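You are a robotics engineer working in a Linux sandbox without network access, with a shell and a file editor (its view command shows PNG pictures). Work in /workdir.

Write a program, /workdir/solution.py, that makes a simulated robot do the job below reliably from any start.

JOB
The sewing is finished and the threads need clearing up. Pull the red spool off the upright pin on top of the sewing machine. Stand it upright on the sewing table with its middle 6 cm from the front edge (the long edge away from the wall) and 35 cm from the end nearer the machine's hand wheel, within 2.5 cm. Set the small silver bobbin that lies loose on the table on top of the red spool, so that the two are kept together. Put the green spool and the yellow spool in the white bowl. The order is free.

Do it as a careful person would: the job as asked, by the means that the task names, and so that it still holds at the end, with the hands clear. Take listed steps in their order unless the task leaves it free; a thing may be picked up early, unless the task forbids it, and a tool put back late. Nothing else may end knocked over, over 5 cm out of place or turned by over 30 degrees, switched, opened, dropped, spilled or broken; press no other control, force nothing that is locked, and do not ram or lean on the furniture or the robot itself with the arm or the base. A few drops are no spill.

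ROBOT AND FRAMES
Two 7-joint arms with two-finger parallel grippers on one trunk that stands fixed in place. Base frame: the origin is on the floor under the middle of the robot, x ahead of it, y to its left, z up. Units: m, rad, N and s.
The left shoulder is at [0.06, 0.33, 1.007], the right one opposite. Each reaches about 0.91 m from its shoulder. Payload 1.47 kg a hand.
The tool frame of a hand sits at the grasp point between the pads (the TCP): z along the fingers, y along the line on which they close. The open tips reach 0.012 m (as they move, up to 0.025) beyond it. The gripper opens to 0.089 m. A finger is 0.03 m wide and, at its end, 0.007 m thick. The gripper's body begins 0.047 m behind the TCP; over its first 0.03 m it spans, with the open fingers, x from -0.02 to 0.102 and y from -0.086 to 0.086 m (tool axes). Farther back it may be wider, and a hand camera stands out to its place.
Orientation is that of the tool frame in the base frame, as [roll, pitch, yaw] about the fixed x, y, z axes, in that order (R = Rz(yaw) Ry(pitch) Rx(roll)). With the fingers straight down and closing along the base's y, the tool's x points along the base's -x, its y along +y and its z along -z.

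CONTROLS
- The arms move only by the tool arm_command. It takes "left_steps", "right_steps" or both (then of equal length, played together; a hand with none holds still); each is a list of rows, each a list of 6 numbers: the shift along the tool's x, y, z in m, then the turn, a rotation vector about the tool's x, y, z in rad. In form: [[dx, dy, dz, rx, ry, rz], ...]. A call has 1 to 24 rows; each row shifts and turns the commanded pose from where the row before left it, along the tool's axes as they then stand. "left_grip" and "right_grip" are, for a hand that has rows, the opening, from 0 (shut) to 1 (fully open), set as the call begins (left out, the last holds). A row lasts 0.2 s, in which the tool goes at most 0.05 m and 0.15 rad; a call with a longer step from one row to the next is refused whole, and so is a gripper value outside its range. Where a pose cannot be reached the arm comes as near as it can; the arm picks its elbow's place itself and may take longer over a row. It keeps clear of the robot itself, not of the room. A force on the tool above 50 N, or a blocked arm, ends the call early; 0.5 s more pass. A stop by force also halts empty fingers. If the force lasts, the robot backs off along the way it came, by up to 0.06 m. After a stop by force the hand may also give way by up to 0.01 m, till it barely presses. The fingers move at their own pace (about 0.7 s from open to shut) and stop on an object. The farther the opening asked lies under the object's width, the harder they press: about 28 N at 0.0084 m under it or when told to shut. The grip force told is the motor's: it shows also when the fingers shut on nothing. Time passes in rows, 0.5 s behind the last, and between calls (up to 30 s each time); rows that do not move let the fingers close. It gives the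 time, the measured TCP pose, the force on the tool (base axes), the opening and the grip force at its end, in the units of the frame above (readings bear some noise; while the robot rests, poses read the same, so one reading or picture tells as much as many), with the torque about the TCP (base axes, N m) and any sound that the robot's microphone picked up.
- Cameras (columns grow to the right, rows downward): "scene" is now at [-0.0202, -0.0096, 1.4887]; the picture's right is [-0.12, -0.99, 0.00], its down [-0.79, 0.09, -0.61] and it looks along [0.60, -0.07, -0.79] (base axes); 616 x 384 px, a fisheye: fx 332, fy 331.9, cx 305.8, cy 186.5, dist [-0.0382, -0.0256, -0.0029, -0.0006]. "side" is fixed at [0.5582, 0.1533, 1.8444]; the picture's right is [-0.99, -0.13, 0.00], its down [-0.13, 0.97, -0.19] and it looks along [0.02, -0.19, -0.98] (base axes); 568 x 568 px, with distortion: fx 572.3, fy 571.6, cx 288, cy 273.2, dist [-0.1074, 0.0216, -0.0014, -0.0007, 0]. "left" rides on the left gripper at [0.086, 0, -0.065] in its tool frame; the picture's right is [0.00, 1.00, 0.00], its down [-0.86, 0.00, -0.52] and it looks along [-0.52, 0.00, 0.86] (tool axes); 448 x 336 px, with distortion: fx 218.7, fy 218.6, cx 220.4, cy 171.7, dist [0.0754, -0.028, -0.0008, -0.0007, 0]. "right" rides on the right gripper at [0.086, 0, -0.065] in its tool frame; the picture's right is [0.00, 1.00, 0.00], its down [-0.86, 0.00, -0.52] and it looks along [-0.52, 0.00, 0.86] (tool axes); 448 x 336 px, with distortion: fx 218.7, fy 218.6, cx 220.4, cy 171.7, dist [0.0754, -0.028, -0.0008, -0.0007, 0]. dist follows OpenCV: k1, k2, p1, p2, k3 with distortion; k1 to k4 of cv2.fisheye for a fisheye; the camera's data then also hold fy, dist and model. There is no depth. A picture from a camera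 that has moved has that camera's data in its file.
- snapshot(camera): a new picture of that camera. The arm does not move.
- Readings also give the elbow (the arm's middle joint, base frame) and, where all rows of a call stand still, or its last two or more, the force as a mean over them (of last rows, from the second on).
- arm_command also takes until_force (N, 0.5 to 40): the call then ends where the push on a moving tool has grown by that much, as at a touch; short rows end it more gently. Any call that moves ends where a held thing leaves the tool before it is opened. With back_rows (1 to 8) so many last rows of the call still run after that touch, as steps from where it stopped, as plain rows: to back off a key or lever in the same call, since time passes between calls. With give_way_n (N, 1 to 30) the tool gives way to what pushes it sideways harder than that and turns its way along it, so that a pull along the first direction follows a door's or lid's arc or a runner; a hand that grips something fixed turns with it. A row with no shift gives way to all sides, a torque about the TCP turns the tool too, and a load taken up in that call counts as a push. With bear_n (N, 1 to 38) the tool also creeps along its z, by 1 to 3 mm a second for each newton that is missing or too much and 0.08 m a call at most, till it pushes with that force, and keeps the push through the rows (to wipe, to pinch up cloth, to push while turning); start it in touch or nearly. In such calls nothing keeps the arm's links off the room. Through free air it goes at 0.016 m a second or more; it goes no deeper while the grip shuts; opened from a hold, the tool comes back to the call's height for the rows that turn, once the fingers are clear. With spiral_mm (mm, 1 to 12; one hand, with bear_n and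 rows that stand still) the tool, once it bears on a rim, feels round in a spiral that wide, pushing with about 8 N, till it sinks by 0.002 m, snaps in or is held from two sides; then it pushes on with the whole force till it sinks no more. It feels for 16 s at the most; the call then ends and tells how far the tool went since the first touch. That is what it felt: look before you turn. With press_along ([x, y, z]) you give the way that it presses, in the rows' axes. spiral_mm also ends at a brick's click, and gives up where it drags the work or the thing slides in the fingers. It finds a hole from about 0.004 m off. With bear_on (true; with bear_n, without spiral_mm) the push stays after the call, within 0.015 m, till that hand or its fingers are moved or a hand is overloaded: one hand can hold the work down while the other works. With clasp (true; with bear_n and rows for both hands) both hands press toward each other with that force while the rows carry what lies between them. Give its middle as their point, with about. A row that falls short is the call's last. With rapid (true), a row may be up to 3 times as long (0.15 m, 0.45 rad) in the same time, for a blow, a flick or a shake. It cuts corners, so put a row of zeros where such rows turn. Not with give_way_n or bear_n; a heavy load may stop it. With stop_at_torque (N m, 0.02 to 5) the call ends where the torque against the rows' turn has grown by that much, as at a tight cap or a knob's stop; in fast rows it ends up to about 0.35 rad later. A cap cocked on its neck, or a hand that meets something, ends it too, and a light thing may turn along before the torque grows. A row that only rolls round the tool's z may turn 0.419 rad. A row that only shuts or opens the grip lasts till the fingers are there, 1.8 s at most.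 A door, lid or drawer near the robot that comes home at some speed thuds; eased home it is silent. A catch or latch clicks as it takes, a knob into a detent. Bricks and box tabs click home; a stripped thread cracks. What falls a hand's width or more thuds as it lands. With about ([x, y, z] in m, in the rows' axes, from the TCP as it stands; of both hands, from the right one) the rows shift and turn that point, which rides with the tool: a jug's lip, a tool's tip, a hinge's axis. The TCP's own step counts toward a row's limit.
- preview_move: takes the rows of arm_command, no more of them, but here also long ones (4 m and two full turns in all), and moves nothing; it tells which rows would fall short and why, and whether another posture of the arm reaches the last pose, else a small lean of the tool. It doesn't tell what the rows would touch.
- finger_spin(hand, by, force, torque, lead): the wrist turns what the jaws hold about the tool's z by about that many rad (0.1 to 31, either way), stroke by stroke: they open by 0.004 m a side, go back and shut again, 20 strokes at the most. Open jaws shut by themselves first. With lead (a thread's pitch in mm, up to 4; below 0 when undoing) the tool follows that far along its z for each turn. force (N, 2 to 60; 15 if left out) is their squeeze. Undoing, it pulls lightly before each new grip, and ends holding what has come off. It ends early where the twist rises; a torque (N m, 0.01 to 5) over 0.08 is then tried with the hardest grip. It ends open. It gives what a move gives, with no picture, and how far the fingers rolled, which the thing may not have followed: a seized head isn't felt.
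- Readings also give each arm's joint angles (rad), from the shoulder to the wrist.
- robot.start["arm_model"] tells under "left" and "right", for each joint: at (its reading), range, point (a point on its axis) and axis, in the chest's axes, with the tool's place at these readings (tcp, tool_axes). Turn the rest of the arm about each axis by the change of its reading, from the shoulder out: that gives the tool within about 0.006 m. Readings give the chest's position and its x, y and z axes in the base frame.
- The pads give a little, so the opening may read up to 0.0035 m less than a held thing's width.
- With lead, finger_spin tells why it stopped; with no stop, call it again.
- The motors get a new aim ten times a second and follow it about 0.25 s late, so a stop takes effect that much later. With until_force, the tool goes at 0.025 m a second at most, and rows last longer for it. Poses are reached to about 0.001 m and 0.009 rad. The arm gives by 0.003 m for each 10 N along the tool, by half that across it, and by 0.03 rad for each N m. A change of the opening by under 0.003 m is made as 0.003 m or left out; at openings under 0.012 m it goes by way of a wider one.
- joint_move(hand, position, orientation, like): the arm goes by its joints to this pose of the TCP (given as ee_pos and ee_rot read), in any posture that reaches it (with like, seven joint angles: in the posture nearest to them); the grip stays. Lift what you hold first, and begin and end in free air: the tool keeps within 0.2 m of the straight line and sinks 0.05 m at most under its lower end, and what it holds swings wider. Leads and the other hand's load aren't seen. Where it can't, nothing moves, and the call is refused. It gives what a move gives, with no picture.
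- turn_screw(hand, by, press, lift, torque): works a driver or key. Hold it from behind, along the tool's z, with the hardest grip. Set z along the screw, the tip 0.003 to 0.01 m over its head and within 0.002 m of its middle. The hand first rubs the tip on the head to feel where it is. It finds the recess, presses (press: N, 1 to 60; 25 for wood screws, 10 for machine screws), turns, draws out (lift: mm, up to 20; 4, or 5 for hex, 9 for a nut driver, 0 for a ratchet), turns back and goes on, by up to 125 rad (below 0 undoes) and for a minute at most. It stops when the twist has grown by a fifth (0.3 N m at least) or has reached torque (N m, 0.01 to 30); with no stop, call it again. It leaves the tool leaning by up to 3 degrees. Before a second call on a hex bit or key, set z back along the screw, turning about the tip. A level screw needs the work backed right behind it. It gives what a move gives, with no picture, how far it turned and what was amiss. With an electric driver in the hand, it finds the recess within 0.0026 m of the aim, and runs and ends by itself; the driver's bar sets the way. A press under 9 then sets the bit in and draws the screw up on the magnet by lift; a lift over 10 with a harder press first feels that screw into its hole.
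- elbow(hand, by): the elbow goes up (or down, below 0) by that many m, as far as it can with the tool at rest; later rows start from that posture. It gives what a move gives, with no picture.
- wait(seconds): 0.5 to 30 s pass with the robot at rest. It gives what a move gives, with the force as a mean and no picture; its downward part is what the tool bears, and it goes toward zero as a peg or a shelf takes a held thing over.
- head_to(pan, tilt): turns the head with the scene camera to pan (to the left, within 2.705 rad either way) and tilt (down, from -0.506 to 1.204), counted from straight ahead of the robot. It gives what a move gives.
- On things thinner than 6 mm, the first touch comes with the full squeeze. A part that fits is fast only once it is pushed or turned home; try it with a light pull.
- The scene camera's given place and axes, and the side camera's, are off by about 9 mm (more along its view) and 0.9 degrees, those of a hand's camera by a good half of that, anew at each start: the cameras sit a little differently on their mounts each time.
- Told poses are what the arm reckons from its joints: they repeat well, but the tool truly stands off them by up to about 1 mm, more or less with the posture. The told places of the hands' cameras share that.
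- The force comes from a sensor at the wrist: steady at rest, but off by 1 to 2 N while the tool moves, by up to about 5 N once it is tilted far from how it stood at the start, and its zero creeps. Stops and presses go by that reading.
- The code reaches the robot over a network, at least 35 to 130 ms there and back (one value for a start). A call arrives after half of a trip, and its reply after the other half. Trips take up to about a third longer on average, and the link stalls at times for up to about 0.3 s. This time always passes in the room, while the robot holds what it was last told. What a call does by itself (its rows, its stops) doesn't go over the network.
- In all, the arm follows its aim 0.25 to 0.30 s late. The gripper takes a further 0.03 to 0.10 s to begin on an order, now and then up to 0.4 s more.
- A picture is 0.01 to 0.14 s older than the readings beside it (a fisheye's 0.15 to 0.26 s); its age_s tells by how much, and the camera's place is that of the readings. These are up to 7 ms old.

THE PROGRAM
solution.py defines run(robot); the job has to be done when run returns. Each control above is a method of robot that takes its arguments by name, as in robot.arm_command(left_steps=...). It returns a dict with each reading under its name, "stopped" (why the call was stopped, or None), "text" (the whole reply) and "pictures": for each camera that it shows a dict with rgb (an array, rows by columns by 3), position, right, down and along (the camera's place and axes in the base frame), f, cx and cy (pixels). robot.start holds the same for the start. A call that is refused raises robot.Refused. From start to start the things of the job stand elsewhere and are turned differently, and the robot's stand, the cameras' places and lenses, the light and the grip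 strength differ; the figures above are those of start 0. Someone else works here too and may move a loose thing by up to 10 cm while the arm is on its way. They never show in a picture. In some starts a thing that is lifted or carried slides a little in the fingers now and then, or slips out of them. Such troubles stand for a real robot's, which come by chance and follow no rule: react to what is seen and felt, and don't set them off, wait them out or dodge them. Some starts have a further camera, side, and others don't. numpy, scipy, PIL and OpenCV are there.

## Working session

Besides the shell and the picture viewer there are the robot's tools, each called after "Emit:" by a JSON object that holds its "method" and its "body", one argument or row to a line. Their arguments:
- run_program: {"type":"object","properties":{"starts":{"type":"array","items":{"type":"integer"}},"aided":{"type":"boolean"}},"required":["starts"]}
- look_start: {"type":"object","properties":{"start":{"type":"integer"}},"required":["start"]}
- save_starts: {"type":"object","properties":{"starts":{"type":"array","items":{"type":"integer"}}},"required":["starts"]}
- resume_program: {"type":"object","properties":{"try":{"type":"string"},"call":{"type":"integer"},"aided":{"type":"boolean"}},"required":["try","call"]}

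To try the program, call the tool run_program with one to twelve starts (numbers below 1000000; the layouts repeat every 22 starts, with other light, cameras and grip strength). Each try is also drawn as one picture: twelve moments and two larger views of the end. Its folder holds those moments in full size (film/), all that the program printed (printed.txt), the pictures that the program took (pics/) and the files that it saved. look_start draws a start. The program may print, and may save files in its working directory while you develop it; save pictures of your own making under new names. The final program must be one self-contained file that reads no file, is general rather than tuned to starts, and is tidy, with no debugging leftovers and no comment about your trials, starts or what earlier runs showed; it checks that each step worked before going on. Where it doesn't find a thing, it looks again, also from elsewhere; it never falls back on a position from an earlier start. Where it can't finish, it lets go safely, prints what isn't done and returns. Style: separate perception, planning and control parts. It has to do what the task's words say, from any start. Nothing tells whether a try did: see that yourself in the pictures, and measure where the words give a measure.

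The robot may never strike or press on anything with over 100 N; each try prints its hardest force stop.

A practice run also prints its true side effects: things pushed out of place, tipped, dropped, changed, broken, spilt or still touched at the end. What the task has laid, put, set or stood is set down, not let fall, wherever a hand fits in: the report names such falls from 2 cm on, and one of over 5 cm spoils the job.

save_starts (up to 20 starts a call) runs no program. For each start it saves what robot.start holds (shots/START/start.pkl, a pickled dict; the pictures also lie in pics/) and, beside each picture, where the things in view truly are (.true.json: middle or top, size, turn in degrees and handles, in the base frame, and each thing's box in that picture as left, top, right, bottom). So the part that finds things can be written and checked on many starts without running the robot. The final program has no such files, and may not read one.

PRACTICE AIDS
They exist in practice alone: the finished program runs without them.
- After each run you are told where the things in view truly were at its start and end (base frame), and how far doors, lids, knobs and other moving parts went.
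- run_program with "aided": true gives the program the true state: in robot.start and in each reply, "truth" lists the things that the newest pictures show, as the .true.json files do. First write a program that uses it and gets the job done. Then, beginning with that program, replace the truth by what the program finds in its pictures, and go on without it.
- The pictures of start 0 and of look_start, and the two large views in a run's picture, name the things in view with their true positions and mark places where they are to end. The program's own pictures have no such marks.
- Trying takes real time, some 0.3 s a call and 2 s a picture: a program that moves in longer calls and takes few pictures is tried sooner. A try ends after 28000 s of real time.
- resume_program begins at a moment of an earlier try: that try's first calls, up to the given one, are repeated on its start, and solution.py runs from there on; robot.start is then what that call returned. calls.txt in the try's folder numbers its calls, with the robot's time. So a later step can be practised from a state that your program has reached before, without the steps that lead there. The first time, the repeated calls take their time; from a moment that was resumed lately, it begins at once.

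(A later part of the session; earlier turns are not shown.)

View /workdir/runs/035_start2261/film.png

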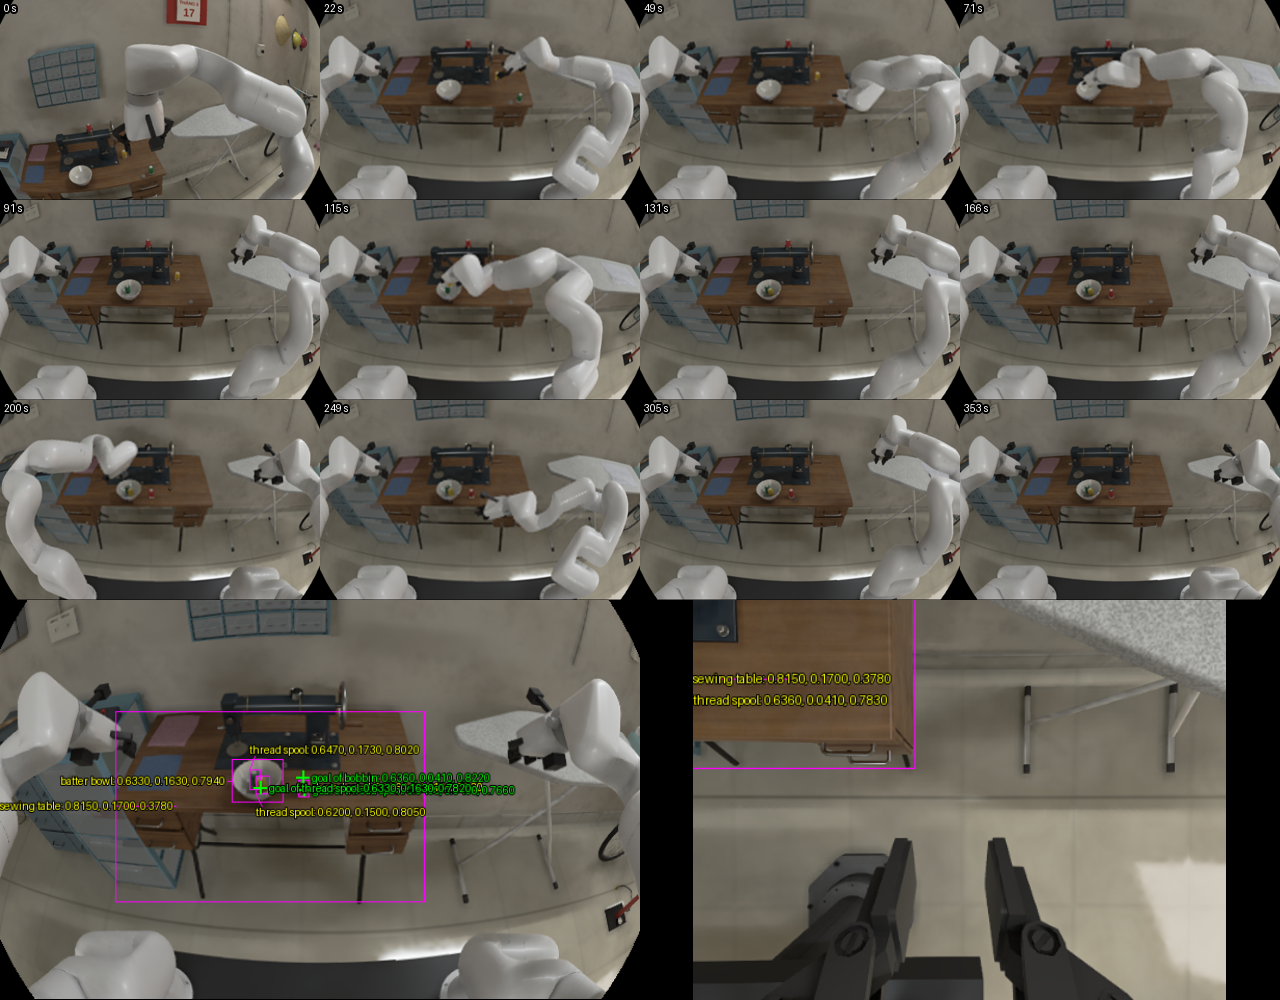

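```bash
cd /workdir && md5sum solution.py runs/034_start2244/solution.py runs/035_start2265/solution.py; grep -c "slipped" runs/03[45]_*/printed.txt | grep -v ":0"; cat runs/03[45]_*/printed.txt | sort | uniq -c; grep -nE "open\(|pickle|truth|imwrite|TODO" solution.py; ls runs/035_start2261/pics | grep png | tail -42 | tr '\n' ' '
```

```text
0365dce49ac6c1acdf9f4b0fb7c20a0c  solution.py
0365dce49ac6c1acdf9f4b0fb7c20a0c  runs/034_start2244/solution.py
0365dce49ac6c1acdf9f4b0fb7c20a0c  runs/035_start2265/solution.py
runs/035_start2261/printed.txt:1
runs/035_start2262/printed.txt:3
runs/035_start2263/printed.txt:1
runs/035_start2264/printed.txt:1
     22 Done.
      1 Starting over: the bobbin could not be set down.
      1 Starting over: the load slipped out of the left hand.
      5 Starting over: the load slipped out of the right hand.
101_right.png 118_right.png 122_right.png 130_right.png 135_scene.png 141_right.png 146_right.png 159_right.png 168_right.png 172_scene.png 178_right.png 181_right.png 195_right.png 199_scene.png 205_left.png 210_left.png 214_left.png 218_left.png 229_right.png 238_right.png 242_right.png 246_right.png 259_right.png 263_right.png 270_right.png 274_right.png 281_right.png 284_right.png 292_right.png 295_right.png 302_right.png 314_right.png 319_scene.png 325_right.png 329_right.png 336_right.png 340_right.png 345_right.png 350_scene.png 354_right.png 358_scene.png 362_right.png 
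```

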